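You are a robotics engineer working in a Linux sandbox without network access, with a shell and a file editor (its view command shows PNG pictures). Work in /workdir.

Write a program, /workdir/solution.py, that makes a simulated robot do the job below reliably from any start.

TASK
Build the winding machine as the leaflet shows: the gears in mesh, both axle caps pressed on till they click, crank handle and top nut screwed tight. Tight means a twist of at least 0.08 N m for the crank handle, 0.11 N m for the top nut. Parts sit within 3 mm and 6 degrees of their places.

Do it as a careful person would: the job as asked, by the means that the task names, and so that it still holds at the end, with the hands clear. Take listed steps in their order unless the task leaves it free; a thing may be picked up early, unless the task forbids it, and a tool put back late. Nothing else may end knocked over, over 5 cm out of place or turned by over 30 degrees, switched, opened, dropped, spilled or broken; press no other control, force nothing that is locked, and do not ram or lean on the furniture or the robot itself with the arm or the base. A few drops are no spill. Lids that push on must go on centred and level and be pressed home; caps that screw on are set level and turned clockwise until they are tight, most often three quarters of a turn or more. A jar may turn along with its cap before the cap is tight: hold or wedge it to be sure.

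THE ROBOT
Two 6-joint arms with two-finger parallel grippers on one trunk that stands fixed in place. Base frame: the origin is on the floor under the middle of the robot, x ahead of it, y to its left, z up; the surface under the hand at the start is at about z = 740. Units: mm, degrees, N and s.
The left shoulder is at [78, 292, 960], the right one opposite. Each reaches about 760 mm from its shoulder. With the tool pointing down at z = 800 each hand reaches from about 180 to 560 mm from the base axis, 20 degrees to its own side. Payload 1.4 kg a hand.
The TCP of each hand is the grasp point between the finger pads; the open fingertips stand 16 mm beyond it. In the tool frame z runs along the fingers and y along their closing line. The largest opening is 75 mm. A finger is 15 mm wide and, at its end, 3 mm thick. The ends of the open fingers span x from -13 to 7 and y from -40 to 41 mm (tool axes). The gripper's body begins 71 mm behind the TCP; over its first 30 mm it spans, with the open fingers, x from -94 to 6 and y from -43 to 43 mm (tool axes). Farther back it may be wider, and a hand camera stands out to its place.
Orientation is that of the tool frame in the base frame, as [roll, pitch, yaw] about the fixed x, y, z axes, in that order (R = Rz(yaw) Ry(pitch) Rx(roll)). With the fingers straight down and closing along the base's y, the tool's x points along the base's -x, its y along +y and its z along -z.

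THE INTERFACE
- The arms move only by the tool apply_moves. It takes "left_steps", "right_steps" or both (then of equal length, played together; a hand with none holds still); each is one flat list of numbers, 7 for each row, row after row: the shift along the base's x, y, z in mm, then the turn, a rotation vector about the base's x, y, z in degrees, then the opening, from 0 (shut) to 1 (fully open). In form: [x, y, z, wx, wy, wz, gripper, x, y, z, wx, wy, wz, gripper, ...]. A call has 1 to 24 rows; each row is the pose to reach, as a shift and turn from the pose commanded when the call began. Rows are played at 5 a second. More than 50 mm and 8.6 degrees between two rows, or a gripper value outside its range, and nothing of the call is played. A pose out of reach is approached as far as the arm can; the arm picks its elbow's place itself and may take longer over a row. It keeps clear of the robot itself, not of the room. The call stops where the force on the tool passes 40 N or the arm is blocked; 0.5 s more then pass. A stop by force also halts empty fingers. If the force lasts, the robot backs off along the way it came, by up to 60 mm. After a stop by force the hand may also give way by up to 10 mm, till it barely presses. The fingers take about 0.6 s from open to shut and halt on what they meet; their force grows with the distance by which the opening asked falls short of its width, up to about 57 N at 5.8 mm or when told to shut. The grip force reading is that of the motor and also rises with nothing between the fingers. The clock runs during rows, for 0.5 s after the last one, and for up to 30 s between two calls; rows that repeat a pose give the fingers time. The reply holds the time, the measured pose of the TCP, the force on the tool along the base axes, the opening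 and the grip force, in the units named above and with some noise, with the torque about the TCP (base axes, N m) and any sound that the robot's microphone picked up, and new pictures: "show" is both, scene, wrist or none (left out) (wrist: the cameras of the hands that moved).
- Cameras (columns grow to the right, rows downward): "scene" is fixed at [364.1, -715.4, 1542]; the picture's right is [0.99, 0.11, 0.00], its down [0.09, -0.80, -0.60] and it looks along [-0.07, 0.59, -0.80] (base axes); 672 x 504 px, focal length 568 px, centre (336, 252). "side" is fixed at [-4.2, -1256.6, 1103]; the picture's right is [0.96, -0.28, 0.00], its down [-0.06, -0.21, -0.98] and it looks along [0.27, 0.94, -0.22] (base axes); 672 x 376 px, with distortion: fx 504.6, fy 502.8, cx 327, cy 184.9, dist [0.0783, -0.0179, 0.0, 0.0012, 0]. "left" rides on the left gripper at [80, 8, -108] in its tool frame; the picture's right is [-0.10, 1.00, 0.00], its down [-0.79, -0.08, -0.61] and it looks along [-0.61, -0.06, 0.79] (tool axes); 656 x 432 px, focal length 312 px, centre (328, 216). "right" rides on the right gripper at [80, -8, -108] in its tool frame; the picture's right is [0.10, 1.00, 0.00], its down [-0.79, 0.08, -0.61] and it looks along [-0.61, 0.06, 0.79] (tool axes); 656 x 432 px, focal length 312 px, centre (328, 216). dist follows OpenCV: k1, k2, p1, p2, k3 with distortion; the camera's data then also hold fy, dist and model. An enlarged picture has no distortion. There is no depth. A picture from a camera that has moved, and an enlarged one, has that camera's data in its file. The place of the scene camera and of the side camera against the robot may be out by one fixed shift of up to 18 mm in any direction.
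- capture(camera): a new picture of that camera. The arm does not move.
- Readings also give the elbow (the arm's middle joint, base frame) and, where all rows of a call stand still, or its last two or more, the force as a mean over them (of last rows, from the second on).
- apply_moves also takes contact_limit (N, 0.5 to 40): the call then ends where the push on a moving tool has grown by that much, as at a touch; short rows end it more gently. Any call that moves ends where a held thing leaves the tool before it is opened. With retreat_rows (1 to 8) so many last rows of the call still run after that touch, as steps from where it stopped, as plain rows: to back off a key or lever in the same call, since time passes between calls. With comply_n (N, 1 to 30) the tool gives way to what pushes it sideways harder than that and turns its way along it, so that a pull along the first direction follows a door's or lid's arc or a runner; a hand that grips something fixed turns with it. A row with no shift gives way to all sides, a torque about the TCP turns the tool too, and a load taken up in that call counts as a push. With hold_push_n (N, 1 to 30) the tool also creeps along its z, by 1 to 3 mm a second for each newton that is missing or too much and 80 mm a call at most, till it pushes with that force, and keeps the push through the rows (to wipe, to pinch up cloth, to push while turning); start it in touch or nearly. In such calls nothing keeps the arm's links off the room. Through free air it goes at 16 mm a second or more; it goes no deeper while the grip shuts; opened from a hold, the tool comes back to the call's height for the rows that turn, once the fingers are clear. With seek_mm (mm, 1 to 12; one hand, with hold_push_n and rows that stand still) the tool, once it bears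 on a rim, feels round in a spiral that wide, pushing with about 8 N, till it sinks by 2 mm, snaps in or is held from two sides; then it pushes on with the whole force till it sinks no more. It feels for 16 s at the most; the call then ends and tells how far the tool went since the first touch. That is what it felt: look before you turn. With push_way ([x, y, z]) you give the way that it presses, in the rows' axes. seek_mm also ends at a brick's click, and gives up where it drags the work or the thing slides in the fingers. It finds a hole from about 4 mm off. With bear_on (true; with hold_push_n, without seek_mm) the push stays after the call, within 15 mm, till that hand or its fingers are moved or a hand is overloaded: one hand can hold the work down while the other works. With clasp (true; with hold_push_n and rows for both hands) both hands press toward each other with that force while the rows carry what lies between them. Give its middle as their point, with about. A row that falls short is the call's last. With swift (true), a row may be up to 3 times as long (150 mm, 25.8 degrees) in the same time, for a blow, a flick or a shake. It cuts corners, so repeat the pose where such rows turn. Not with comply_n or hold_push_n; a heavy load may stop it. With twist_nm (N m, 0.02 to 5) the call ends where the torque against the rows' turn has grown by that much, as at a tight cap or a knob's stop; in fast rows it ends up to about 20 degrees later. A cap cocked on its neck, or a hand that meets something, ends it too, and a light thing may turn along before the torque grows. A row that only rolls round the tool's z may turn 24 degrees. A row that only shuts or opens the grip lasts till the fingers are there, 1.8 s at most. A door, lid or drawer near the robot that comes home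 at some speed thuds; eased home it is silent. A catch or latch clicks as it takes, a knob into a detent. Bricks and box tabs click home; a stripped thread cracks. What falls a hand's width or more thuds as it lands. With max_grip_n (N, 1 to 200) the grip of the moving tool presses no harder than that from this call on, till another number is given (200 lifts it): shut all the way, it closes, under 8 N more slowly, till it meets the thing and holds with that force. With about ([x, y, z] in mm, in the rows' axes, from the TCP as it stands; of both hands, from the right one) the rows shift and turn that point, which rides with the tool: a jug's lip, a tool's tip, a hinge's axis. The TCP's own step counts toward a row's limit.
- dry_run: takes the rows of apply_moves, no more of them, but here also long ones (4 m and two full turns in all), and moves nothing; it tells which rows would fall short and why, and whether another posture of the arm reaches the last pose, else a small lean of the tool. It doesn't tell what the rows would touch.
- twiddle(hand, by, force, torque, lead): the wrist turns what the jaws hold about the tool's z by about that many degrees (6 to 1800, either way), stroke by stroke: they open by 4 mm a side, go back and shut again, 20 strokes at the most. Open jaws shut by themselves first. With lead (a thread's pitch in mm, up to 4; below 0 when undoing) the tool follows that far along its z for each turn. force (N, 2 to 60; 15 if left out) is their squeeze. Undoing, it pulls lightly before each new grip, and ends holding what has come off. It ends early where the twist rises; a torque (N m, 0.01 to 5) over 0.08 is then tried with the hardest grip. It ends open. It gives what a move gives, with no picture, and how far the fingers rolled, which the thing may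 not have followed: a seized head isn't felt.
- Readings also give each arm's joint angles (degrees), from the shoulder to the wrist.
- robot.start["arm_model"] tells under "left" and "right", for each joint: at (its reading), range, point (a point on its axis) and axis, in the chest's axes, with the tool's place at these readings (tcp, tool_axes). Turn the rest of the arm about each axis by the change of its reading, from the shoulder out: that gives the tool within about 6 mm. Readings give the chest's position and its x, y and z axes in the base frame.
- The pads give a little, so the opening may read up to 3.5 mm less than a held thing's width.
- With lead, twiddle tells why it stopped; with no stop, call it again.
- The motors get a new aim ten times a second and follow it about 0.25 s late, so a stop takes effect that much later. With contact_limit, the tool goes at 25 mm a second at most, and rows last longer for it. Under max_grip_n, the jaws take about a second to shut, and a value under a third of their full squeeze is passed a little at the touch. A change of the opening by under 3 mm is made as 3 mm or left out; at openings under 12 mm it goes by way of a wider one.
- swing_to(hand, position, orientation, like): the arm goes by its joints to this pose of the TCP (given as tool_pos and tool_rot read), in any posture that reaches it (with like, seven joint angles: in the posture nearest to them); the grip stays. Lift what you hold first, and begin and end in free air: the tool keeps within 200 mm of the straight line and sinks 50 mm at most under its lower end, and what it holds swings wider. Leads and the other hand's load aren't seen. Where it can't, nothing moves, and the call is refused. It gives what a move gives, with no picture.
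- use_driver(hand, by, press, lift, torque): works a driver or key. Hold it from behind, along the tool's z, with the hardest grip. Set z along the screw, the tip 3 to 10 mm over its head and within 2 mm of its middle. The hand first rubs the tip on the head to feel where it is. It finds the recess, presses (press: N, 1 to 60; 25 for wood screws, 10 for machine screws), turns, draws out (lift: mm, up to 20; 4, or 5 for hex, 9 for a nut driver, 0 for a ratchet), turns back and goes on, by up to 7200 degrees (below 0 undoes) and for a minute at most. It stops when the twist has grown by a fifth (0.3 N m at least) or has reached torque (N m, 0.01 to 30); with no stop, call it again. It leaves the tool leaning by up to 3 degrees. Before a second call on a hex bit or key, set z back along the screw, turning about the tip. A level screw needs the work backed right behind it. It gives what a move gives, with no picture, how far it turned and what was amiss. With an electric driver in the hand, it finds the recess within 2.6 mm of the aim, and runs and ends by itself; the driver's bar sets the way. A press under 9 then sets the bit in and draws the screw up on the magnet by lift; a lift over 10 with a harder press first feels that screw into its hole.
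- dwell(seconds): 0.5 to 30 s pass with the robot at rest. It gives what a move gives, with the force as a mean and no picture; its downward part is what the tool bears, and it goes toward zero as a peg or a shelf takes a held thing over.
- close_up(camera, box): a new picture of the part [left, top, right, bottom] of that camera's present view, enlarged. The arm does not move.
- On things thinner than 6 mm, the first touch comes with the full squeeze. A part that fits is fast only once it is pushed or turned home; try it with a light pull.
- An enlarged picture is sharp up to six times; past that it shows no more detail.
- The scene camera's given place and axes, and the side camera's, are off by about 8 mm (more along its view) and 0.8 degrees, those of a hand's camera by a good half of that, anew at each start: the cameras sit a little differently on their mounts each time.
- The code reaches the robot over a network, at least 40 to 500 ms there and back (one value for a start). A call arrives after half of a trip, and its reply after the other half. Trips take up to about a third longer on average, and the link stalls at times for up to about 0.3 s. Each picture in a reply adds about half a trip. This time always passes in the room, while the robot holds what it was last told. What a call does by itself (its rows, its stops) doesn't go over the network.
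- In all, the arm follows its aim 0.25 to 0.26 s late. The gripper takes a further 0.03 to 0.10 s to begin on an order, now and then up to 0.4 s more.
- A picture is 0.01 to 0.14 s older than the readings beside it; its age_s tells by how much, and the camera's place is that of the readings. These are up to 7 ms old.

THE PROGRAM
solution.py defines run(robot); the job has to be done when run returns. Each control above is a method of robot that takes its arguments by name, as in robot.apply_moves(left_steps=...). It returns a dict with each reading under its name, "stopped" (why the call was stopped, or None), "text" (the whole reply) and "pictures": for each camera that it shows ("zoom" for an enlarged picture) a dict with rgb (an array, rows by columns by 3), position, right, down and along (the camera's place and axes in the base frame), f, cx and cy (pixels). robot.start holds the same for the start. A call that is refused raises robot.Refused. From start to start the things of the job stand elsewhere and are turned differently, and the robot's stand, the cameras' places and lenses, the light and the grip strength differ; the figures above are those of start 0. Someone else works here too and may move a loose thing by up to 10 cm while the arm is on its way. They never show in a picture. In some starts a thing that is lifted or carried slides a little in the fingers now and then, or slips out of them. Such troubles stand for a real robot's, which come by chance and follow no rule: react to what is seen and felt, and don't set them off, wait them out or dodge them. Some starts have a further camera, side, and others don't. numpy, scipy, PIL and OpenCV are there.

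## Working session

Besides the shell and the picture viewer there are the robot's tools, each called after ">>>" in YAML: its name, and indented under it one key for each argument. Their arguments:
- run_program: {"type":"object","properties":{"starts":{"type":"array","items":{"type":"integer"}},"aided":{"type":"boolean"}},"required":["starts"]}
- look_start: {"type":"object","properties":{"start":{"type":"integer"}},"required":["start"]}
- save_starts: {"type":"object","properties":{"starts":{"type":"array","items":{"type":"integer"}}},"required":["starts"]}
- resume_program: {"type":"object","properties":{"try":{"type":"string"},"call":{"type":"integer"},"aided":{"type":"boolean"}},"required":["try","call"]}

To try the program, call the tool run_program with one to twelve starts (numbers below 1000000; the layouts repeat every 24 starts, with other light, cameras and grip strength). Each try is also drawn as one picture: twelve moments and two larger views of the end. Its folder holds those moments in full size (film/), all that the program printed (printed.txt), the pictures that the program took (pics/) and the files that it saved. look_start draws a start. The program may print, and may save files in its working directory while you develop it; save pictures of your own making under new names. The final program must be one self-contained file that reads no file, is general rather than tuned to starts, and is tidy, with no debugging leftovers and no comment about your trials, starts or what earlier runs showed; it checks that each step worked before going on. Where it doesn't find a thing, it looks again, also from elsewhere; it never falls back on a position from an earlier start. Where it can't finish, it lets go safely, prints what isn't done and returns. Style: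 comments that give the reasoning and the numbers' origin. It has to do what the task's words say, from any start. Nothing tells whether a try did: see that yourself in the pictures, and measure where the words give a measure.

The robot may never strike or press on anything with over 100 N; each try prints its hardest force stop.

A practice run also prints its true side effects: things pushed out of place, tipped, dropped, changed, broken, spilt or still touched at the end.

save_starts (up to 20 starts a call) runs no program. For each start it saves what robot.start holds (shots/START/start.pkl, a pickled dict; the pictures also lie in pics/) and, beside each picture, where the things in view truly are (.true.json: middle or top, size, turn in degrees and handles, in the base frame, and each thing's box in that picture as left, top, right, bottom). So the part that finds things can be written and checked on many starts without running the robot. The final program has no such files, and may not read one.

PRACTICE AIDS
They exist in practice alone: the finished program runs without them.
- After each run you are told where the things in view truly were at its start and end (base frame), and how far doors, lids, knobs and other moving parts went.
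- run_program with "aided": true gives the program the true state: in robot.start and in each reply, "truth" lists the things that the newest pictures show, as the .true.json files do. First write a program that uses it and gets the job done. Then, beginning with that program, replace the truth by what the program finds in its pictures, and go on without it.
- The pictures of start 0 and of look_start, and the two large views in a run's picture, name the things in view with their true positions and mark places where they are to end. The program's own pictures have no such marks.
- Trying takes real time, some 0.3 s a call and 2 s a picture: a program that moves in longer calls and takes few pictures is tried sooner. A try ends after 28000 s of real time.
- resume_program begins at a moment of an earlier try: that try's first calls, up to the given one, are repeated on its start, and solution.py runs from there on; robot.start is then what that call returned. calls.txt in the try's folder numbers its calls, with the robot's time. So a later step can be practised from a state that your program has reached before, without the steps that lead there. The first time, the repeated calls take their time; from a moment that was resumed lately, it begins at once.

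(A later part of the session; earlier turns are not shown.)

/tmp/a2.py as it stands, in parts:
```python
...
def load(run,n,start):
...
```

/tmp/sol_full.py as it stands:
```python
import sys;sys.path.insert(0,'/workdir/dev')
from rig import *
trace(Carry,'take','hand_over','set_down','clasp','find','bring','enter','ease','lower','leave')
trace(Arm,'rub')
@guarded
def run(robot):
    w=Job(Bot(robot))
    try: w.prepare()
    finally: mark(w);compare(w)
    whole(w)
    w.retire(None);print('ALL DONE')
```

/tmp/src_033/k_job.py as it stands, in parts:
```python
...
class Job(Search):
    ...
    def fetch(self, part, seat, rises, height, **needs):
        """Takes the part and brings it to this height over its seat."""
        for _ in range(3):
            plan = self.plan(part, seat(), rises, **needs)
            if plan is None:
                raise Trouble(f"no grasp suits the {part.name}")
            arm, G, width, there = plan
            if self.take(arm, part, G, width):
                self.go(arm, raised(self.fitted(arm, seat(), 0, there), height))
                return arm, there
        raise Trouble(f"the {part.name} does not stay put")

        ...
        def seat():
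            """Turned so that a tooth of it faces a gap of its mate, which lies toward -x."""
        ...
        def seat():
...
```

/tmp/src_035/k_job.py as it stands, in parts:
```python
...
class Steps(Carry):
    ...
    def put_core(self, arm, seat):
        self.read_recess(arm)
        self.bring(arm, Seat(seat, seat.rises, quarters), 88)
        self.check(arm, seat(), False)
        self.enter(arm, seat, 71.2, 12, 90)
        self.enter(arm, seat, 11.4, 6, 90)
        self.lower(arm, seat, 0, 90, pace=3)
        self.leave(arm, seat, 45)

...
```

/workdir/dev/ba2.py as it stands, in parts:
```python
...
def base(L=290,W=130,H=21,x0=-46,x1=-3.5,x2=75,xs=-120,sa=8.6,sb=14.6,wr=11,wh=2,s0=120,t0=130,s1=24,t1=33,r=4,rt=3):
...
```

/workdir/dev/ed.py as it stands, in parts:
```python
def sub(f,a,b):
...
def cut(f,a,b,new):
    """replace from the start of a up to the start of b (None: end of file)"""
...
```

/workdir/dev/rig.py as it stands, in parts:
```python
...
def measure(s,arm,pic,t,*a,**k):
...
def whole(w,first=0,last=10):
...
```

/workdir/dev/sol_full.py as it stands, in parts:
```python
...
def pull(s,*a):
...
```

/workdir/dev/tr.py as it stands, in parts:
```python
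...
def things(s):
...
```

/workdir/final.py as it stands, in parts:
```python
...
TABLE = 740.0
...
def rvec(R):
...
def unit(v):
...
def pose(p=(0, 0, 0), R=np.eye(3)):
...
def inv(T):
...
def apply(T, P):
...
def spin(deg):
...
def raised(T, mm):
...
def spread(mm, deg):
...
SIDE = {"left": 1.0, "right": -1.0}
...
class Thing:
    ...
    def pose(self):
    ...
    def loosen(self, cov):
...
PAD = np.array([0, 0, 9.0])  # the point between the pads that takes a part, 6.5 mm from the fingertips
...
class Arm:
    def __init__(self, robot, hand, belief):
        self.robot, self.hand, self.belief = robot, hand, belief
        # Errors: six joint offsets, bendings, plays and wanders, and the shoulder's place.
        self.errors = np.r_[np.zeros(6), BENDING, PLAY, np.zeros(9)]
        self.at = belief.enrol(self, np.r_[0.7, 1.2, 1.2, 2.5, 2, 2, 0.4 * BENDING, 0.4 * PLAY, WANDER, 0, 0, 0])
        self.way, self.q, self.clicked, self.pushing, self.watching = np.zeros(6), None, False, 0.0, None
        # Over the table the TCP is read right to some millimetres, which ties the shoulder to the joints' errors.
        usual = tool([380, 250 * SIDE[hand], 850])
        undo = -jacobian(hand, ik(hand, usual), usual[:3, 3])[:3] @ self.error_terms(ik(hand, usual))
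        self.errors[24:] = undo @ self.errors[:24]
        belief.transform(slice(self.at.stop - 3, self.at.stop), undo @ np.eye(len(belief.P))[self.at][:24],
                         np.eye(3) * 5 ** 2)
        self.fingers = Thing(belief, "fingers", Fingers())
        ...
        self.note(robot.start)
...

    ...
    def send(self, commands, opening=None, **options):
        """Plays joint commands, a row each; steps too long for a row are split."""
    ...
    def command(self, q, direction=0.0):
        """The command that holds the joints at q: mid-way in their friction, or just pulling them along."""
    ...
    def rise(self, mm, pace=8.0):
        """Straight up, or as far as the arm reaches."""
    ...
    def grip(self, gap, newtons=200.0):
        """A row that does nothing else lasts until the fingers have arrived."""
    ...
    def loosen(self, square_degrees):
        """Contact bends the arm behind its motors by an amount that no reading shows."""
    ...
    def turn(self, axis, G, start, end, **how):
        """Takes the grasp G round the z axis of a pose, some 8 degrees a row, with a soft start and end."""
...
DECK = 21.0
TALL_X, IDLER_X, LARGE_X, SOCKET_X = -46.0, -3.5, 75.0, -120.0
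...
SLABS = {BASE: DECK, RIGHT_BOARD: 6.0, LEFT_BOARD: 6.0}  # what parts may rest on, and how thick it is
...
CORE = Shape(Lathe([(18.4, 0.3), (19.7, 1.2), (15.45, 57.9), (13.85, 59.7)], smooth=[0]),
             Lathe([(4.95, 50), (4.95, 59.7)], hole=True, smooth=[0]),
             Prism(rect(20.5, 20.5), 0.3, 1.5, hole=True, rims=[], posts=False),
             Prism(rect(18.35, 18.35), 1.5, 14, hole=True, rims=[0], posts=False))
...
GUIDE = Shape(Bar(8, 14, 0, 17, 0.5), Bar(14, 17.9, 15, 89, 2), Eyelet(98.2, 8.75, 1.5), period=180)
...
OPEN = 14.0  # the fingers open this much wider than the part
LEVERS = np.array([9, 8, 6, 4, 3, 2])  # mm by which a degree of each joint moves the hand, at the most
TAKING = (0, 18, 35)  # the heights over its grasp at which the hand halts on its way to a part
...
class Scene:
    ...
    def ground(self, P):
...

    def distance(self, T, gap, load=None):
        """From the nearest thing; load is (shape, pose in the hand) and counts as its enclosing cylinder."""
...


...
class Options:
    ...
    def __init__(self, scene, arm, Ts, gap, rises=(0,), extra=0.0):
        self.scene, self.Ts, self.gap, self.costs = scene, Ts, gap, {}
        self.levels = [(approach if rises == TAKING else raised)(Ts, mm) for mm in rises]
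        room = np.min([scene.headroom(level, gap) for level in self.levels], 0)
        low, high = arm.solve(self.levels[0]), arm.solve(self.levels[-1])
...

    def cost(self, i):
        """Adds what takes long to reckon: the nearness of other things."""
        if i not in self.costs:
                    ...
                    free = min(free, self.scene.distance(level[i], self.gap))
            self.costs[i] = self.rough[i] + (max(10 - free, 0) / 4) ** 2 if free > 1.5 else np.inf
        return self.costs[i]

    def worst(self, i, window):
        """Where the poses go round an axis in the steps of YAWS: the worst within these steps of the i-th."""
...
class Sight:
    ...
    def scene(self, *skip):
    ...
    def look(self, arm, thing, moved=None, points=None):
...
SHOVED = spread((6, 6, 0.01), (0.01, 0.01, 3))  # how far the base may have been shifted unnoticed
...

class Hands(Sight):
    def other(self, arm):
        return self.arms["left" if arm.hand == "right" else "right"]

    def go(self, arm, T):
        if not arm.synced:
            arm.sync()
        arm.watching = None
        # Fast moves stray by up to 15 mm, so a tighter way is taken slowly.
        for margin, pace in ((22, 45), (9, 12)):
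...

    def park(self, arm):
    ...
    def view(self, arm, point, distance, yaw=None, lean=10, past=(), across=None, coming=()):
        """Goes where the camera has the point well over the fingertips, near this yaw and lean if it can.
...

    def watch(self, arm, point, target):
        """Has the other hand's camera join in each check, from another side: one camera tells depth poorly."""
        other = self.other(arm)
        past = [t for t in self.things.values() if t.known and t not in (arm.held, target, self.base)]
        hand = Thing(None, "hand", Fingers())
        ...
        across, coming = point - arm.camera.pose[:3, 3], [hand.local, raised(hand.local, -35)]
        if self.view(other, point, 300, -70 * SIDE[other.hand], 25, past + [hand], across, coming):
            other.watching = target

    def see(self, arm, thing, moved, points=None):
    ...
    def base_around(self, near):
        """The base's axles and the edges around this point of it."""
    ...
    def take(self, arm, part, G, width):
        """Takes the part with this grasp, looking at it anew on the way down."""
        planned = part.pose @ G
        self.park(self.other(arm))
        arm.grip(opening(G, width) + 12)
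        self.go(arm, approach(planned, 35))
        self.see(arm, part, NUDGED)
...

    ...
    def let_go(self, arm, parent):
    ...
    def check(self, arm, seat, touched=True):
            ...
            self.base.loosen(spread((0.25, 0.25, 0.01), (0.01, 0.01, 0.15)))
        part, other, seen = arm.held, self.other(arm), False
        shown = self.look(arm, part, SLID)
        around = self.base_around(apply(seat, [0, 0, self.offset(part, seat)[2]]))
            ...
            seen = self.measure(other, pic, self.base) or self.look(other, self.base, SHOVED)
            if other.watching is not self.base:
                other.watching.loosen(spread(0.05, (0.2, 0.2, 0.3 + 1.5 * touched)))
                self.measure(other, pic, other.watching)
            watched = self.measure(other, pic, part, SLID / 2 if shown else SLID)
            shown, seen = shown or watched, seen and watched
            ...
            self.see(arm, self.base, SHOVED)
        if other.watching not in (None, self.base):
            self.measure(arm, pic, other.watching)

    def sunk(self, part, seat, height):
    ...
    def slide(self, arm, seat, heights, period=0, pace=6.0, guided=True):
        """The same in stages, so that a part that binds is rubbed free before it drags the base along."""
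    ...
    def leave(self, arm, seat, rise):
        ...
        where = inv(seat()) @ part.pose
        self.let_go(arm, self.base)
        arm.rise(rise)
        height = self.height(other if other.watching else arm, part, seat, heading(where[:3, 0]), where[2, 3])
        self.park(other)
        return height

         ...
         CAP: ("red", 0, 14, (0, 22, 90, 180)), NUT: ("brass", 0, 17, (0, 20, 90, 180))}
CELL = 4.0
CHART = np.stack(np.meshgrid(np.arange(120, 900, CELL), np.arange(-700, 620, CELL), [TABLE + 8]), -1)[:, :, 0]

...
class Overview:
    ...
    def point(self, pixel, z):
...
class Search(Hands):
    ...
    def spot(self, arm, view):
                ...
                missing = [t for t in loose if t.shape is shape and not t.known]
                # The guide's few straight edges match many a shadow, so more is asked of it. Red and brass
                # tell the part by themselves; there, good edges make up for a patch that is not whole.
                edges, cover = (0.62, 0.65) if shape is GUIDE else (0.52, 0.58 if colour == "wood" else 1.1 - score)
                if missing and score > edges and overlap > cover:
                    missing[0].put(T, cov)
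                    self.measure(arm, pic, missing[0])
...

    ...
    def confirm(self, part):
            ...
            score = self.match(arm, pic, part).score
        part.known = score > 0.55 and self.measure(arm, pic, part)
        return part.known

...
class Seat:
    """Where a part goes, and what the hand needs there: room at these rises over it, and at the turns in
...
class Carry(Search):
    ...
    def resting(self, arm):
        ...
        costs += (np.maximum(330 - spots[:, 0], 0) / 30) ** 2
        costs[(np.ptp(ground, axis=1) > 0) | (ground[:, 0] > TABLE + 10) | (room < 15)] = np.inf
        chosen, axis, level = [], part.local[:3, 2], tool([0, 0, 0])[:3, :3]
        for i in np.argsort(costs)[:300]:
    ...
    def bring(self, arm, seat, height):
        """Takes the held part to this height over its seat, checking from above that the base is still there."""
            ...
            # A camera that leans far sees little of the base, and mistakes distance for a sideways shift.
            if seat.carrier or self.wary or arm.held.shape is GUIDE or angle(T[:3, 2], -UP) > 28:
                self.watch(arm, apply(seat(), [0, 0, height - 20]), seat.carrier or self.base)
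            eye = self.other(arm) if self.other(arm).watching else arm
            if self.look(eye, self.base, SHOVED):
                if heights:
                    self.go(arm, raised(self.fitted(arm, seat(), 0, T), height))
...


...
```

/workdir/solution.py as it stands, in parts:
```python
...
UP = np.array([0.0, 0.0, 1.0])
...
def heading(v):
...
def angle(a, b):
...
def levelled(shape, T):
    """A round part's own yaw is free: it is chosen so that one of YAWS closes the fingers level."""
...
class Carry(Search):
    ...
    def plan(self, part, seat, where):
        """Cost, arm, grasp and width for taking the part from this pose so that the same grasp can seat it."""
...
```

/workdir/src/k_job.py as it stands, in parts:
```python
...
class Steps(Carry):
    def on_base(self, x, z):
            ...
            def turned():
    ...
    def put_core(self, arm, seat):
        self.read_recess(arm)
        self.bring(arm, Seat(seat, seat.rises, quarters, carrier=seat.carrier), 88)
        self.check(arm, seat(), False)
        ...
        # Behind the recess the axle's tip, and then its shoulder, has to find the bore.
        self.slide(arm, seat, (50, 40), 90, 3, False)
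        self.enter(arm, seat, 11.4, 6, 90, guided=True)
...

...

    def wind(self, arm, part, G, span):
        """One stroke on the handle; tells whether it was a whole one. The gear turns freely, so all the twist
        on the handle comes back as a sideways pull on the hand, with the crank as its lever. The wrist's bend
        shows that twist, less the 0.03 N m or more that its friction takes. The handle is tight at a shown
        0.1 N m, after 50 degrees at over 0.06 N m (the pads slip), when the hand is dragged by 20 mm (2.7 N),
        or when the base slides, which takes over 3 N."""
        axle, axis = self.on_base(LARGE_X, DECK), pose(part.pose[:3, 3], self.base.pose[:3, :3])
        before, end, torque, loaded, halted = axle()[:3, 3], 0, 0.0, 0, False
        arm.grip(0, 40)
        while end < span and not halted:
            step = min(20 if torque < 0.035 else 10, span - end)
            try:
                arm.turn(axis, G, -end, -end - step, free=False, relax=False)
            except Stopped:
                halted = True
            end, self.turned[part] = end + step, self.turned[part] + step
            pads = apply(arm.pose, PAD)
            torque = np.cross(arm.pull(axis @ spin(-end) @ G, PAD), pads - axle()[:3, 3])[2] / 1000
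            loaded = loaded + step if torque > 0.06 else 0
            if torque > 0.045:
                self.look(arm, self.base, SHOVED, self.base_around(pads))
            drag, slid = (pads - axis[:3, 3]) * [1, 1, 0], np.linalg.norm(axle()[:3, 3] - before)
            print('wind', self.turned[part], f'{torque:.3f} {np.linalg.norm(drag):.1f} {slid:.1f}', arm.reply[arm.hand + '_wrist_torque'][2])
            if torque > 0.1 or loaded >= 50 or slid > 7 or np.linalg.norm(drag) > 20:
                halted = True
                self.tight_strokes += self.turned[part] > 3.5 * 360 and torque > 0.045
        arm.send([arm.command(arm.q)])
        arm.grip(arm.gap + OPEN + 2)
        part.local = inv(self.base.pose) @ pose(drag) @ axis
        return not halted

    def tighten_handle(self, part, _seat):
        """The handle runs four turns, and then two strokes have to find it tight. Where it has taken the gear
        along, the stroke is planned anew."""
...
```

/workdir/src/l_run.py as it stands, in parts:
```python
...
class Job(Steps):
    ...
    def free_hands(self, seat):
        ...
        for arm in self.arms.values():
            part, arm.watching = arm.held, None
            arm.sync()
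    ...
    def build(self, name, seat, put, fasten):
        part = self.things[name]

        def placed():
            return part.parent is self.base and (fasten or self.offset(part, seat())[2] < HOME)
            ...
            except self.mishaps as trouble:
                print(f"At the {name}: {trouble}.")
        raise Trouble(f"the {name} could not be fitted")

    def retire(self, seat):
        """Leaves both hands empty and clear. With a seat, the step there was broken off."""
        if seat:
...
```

View /workdir/v/m.jpg

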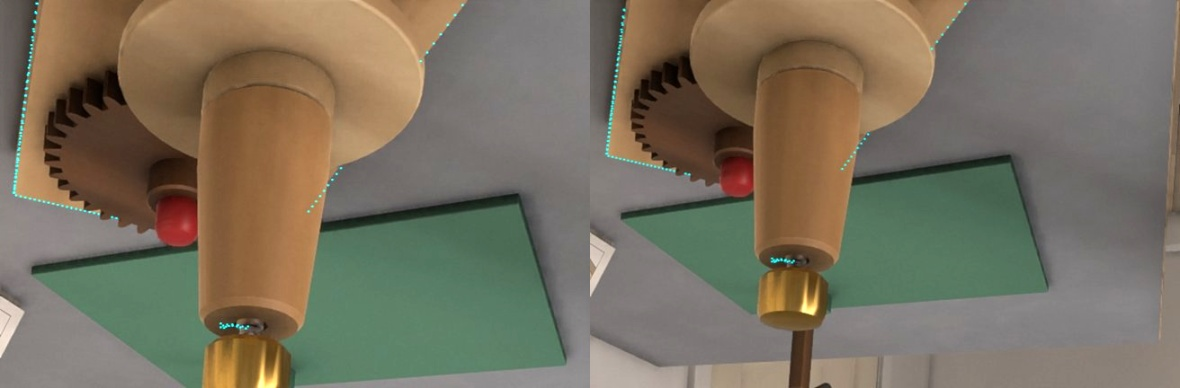

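```bash
cd /workdir; cat dev/ed.py; rm -rf /tmp/src_052; cp -r src /tmp/src_052; cp dev/ed.py /tmp/ed.py; PYTHONPATH=/tmp python3 - <<'E'
from ed import *
# 1. set-down spots stay on the table
sub('j_carry','''        costs[(np.ptp(ground, axis=1) > 0) | (ground[:, 0] > TABLE + 10) | (room < 15)] = np.inf
''','''        # The table is sure to reach as near to the robot as the boards and the base do, but little farther.
        front = min(apply(t.pose, t.shape.corners)[:, 0].min() for t in self.things.values() if t.shape in SLABS)
        costs[spots[:, 0] - part.shape.radius < front - 10] = np.inf
        costs[(np.ptp(ground, axis=1) > 0) | (ground[:, 0] > TABLE + 10) | (room < 15)] = np.inf
''')
# 2. scores that tell a loose part
sub('i_find','''CELL = 4.0
''','''# The score that tells a loose part for sure. Half of the core's edges are chamfers that show only faintly;
# the guide's few straight edges match many a shadow.
SURE = collections.defaultdict(lambda: 0.52, {CORE: 0.44, GUIDE: 0.62})
CELL = 4.0
''')
sub('i_find','''                # The guide's few straight edges match many a shadow, so more is asked of it. Red and brass
                # tell the part by themselves; there, good edges make up for a patch that is not whole.
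                edges, cover = (0.62, 0.65) if shape is GUIDE else (0.52, 0.58 if colour == "wood" else 1.1 - score)
                if missing and score > edges and overlap > cover:
''','''                # Red and brass tell the part by themselves; there, good edges make up for a patch that is not whole.
                cover = 0.65 if shape in (GUIDE, CORE) else 0.58 if colour == "wood" else 1.1 - score
                if missing and score > SURE[shape] and overlap > cover:
''')
sub('i_find','part.known = score > 0.55 and self.measure(arm, pic, part)','part.known = score > SURE[part.shape] and self.measure(arm, pic, part)')
# 3. the camera has to see what the hand takes
sub('f_plan','''    def distance(self, T, gap, load=None):''','''    def blinds(self, T, point):
        """Whether something stands within 8 mm of the line from the hand's camera to the point."""
        eye = apply(T, EYE)
        P, ray = self.points - eye, unit(point - eye)
        along = np.clip(P @ ray, 0, np.linalg.norm(point - eye) - 25)
        return np.linalg.norm(P - along[:, None] * ray, axis=1).min() < 8

    def distance(self, T, gap, load=None):''')
sub('f_plan','''LEVERS = np''','''EYE = np.array([80.0, 0, -108])  # the camera's place on the hand
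LEVERS = np''')
sub('f_plan','''        self.scene, self.Ts, self.gap, self.costs = scene, Ts, gap, {}
        self.levels = [(approach if rises == TAKING else raised)(Ts, mm) for mm in rises]
''','''        self.scene, self.Ts, self.gap, self.costs, self.taking = scene, Ts, gap, {}, rises == TAKING
        self.levels = [(approach if self.taking else raised)(Ts, mm) for mm in rises]
        # An arm that has failed at this step is shunned a little, and the grasp that it used much more.
        for R in arm.failed * self.taking:
            extra = extra + 1 + 4 * np.exp(-(np.linalg.norm(rvec(Ts[:, :3, :3] @ R.T), axis=1) / 30) ** 2)
''')
sub('f_plan','''            self.costs[i] = self.rough[i] + (max(10 - free, 0) / 4) ** 2 if free > 1.5 else np.inf
''','''            self.costs[i] = self.rough[i] + (max(10 - free, 0) / 4) ** 2 if free > 1.5 else np.inf
            if self.taking and free > 1.5:
                self.costs[i] += 12 * any(self.scene.blinds(level[i], apply(self.Ts[i], PAD)) for level in self.levels)
''')
sub('f_plan','"""Adds what takes long to reckon: the nearness of other things."""','"""Adds what takes long to reckon: things that are near, or that hide the part to be taken."""')
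sub('d_arm','''        self.way, self.q, self.clicked, self.pushing, self.watching = np.zeros(6), None, False, 0.0, None
''','''        self.way, self.q, self.clicked, self.pushing, self.watching = np.zeros(6), None, False, 0.0, False
        self.failed = []  # how the tool was turned in those of its grasps that led to trouble in this step
''')
sub('h_hands','''        planned = part.pose @ G
        self.park(self.other(arm))
''','''        planned = part.pose @ G
        self.last_grasp = arm, planned[:3, :3]
        self.park(self.other(arm))
''')
sub('h_hands','''class Hands(Sight):
    def other''','''class Hands(Sight):
    carrier = None  # the gear that the present step's seat turns with
    last_grasp = None

    def other''')
sub('h_hands','        arm.watching = None\n','        arm.watching = False\n')
sub('h_hands','def watch(self, arm, point, target):','def watch(self, arm, point):')
sub('h_hands','t not in (arm.held, target, self.base)]','t not in (arm.held, self.carrier, self.base)]')
sub('h_hands','''        if self.view(other, point, 300, -70 * SIDE[other.hand], 25, past + [hand], across, coming):
            other.watching = target
''','''        other.watching = self.view(other, point, 300, -70 * SIDE[other.hand], 25, past + [hand], across, coming)
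''')
sub('h_hands','''        part, other, seen = arm.held, self.other(arm), False
''','''        if self.carrier:
            self.carrier.loosen(spread(0.05, (0.2, 0.2, 0.3 + 1.5 * touched)))
        part, other, seen = arm.held, self.other(arm), False
''')
sub('h_hands','''            if other.watching is not self.base:
                other.watching.loosen(spread(0.05, (0.2, 0.2, 0.3 + 1.5 * touched)))
                self.measure(other, pic, other.watching)
''','''            if self.carrier:
                self.measure(other, pic, self.carrier)
''')
sub('h_hands','''        if other.watching not in (None, self.base):
            self.measure(arm, pic, other.watching)
''','''        if self.carrier:
            self.measure(arm, pic, self.carrier)
''')
sub('h_hands','''        self.let_go(arm, self.base)
        arm.rise(rise)
''','''        self.let_go(arm, self.base)
        # An arm that has pressed reads too low.
        part.local = raised(part.local, max(-where[2, 3], 0))
        arm.rise(rise)
''')
sub('j_carry','self.watch(arm, apply(seat(), [0, 0, height - 20]), seat.carrier or self.base)','self.watch(arm, apply(seat(), [0, 0, height - 20]))')
sub('j_carry','''        for _ in range(3):
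            Ts = np.array([seat() @ spin(yaw)''','''        for again in (False, True):
            Ts = np.array([seat() @ spin(yaw)''')
sub('j_carry','''            if self.look(eye, self.base, SHOVED):
''','''            # From up there the base may be out of the picture; the second time, the other hand has just found it.
            if self.look(eye, self.base, SHOVED) or again:
''')
sub('j_carry','if seat.carrier or self.wary or','if self.carrier or self.wary or')
sub('k_job','self.bring(arm, Seat(seat, seat.rises, quarters, carrier=seat.carrier), 88)','self.bring(arm, Seat(seat, seat.rises, quarters), 88)')
sub('k_job','self.slide(arm, seat, (50, 40), 90, 3, False)','self.slide(arm, seat, (50, 40, 27), 90, 3, False)')
sub('l_run','part, arm.watching = arm.held, None','part, arm.watching = arm.held, False')
sub('l_run','''        part = self.things[name]

        def placed''','''        part, self.carrier, self.last_grasp = self.things[name], seat.carrier, None
        for arm in self.arms.values():
            arm.failed = []

        def placed''')
sub('l_run','''                print(f"At the {name}: {trouble}.")
''','''                print(f"At the {name}: {trouble}.")
            if self.last_grasp:
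                self.last_grasp[0].failed.append(self.last_grasp[1])
                self.last_grasp = None
''')
# the handle's last strokes
cut('k_job','    def wind(self','    def tighten_handle','''    def wind(self, arm, part, G, span):
        """One stroke on the handle; tells whether it was a whole one. The gear turns freely, so all the twist
        on the handle comes back as a sideways pull on the hand, with the crank as its lever. The wrist's bend
        shows that twist, less the 0.03 N m or more that its friction takes. The handle is tight at a shown
        0.1 N m, after 50 degrees at over 0.06 N m (the pads slip), when the hand is dragged by 20 mm (2.7 N),
        or when the base slides, which takes over 3 N."""
        axle, axis = self.on_base(LARGE_X, DECK), pose(part.pose[:3, 3], self.base.pose[:3, :3])
        before, end, torque, peak, loaded, halted = axle()[:3, 3], 0, 0.0, 0.0, 0, False
        arm.grip(0, 40)
        while end < span and not halted:
            step = min(20 if peak < 0.035 else 10, span - end)
            try:
                arm.turn(axis, G, -end, -end - step, free=False, relax=False)
            except Stopped:
                halted = True
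            end, self.turned[part] = end + step, self.turned[part] + step
            pads = apply(arm.pose, PAD)
            torque = np.cross(arm.pull(axis @ spin(-end) @ G, PAD), pads - axle()[:3, 3])[2] / 1000
            peak, loaded = max(peak, torque), loaded + step * (torque > 0.06)
            drag = (pads - axis[:3, 3]) * [1, 1, 0]
            far = np.linalg.norm(drag)
            lost = (torque > 0.045 or far > 10) and not self.look(arm, self.base, SHOVED, self.base_around(pads))
            slid = np.linalg.norm(axle()[:3, 3] - before) > 7 or (lost and far > 12)
            print('wind', self.turned[part], f'{torque:.3f} {far:.1f} {slid}', arm.reply[arm.hand + '_wrist_torque'][2])
            if torque > 0.1 or loaded >= 50 or slid or far > 20:
                halted = True
                self.tight_strokes += self.turned[part] > 3.5 * 360 and peak > 0.045
        arm.send([arm.command(arm.q)])
        arm.grip(arm.gap + OPEN + 2)
        part.local = inv(self.base.pose) @ pose(drag) @ axis
        return not halted

''')
sub('k_job','before, end, torque, peak, loaded, halted = axle()[:3, 3], 0, 0.0, 0.0, 0, False','before, end, peak, loaded, halted = axle()[:3, 3], 0, 0.0, 0, False')
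E
grep -n "watching" src/*.py; python3 build.py /tmp/f.py; python3 lint.py /tmp/f.py | tail -4; sed -n '/def wind/,/def tighten_handle/p' src/k_job.py | tail -8
```

```text
def sub(f,a,b):
    f='/workdir/'+(f if '/' in f else 'src/'+f.removesuffix('.py')+'.py');s=open(f).read();assert s.count(a)==1,(f,a,s.count(a));open(f,'w').write(s.replace(a,b))
def cut(f,a,b,new):
    """replace from the start of a up to the start of b (None: end of file)"""
    f='/workdir/'+(f if '/' in f else 'src/'+f.removesuffix('.py')+'.py');s=open(f).read();assert s.count(a)==1,(f,a,s.count(a));i=s.index(a);j=len(s) if b is None else s.index(b,i+1);open(f,'w').write(s[:i]+new+s[j:])
src/d_arm.py:41:        self.way, self.q, self.clicked, self.pushing, self.watching = np.zeros(6), None, False, 0.0, False
src/h_hands.py:34:        arm.watching = False
src/h_hands.py:83:        other.watching = self.view(other, point, 300, -70 * SIDE[other.hand], 25, past + [hand], across, coming)
src/h_hands.py:193:        if other.watching:
src/h_hands.py:285:        height = self.height(other if other.watching else arm, part, seat, heading(where[:3, 0]), where[2, 3])
src/j_carry.py:257:            eye = self.other(arm) if self.other(arm).watching else arm
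src/l_run.py:47:            part, arm.watching = arm.held, False
2704 lines; long: []
unused top in press_cap
unused globals []
unused methods []
unknown attrs ['chain']
                halted = True
                self.tight_strokes += self.turned[part] > 3.5 * 360 and peak > 0.045
        arm.send([arm.command(arm.q)])
        arm.grip(arm.gap + OPEN + 2)
        part.local = inv(self.base.pose) @ pose(drag) @ axis
        return not halted

    def tighten_handle(self, part, _seat):
```

```bash
cd /workdir; PYTHONPATH=/tmp python3 - <<'E'
from ed import *
sub('f_plan','''            extra = extra + 1 + 4 * np.exp(-(np.linalg.norm(rvec(Ts[:, :3, :3] @ R.T), axis=1) / 30) ** 2)
''','''            extra = extra + 1 + 4 * np.exp(-2 * ((Ts[:, :3, :3] - R) ** 2).sum((1, 2)))
''')
E
cat > /tmp/t3.py <<'E'
import sys;sys.path.insert(0,'/tmp')
from a2 import *
w=load(52,745,65)
for a in w.arms.values(): a.failed=[]
st=w.steps[7];part=w.things[st[0]];part.local=levelled(part.shape,part.local)
for k in range(3):
    t=time.time();c,(arm,G,wd)=w.plan(part,st[1],part.pose);T=part.pose@G
    print(c,arm.hand,heading(T[:3,1])-90,angle(T[:3,2],-UP),w.scene(part).blinds(T,part.mid),time.time()-t);arm.failed.append(T[:3,:3])
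E
python3 /tmp/t3.py; cp dev/sol_full.py solution.py
```

```text
Traceback (most recent call last):
  File "/tmp/t3.py", line 3, in <module>
    w=load(52,745,65)
  File "/tmp/a2.py", line 8, in load
    return revive(Job,U(open(glob.glob(f'/workdir/runs/{run:03d}_start{start}/cp{n}.pkl')[0],'rb')).load())
                      ~~~~~~~~~~~~~~~~~~~~~~~~~~~~~~~~~~~~~~~~~~~~~~~~~~~~~~~~~~~~~~~~~~~~~~~~~~~~~~~~~~^^
AttributeError: Can't get attribute 'Refused' on <module '__main__' from '/tmp/t3.py'>
```

```bash
cd /workdir; sed -i '2a Refused=Exception' /tmp/t3.py; python3 /tmp/t3.py
```

```text
9.218406630403097 left -269.99984073784674 45.75242107586662 False 0.3112194538116455
13.877144334820594 left 80.00069330934994 50.68233316868748 False 0.2690410614013672
17.093224779947363 left -0.004315307529950019 19.672595410699174 True 0.27082133293151855
```

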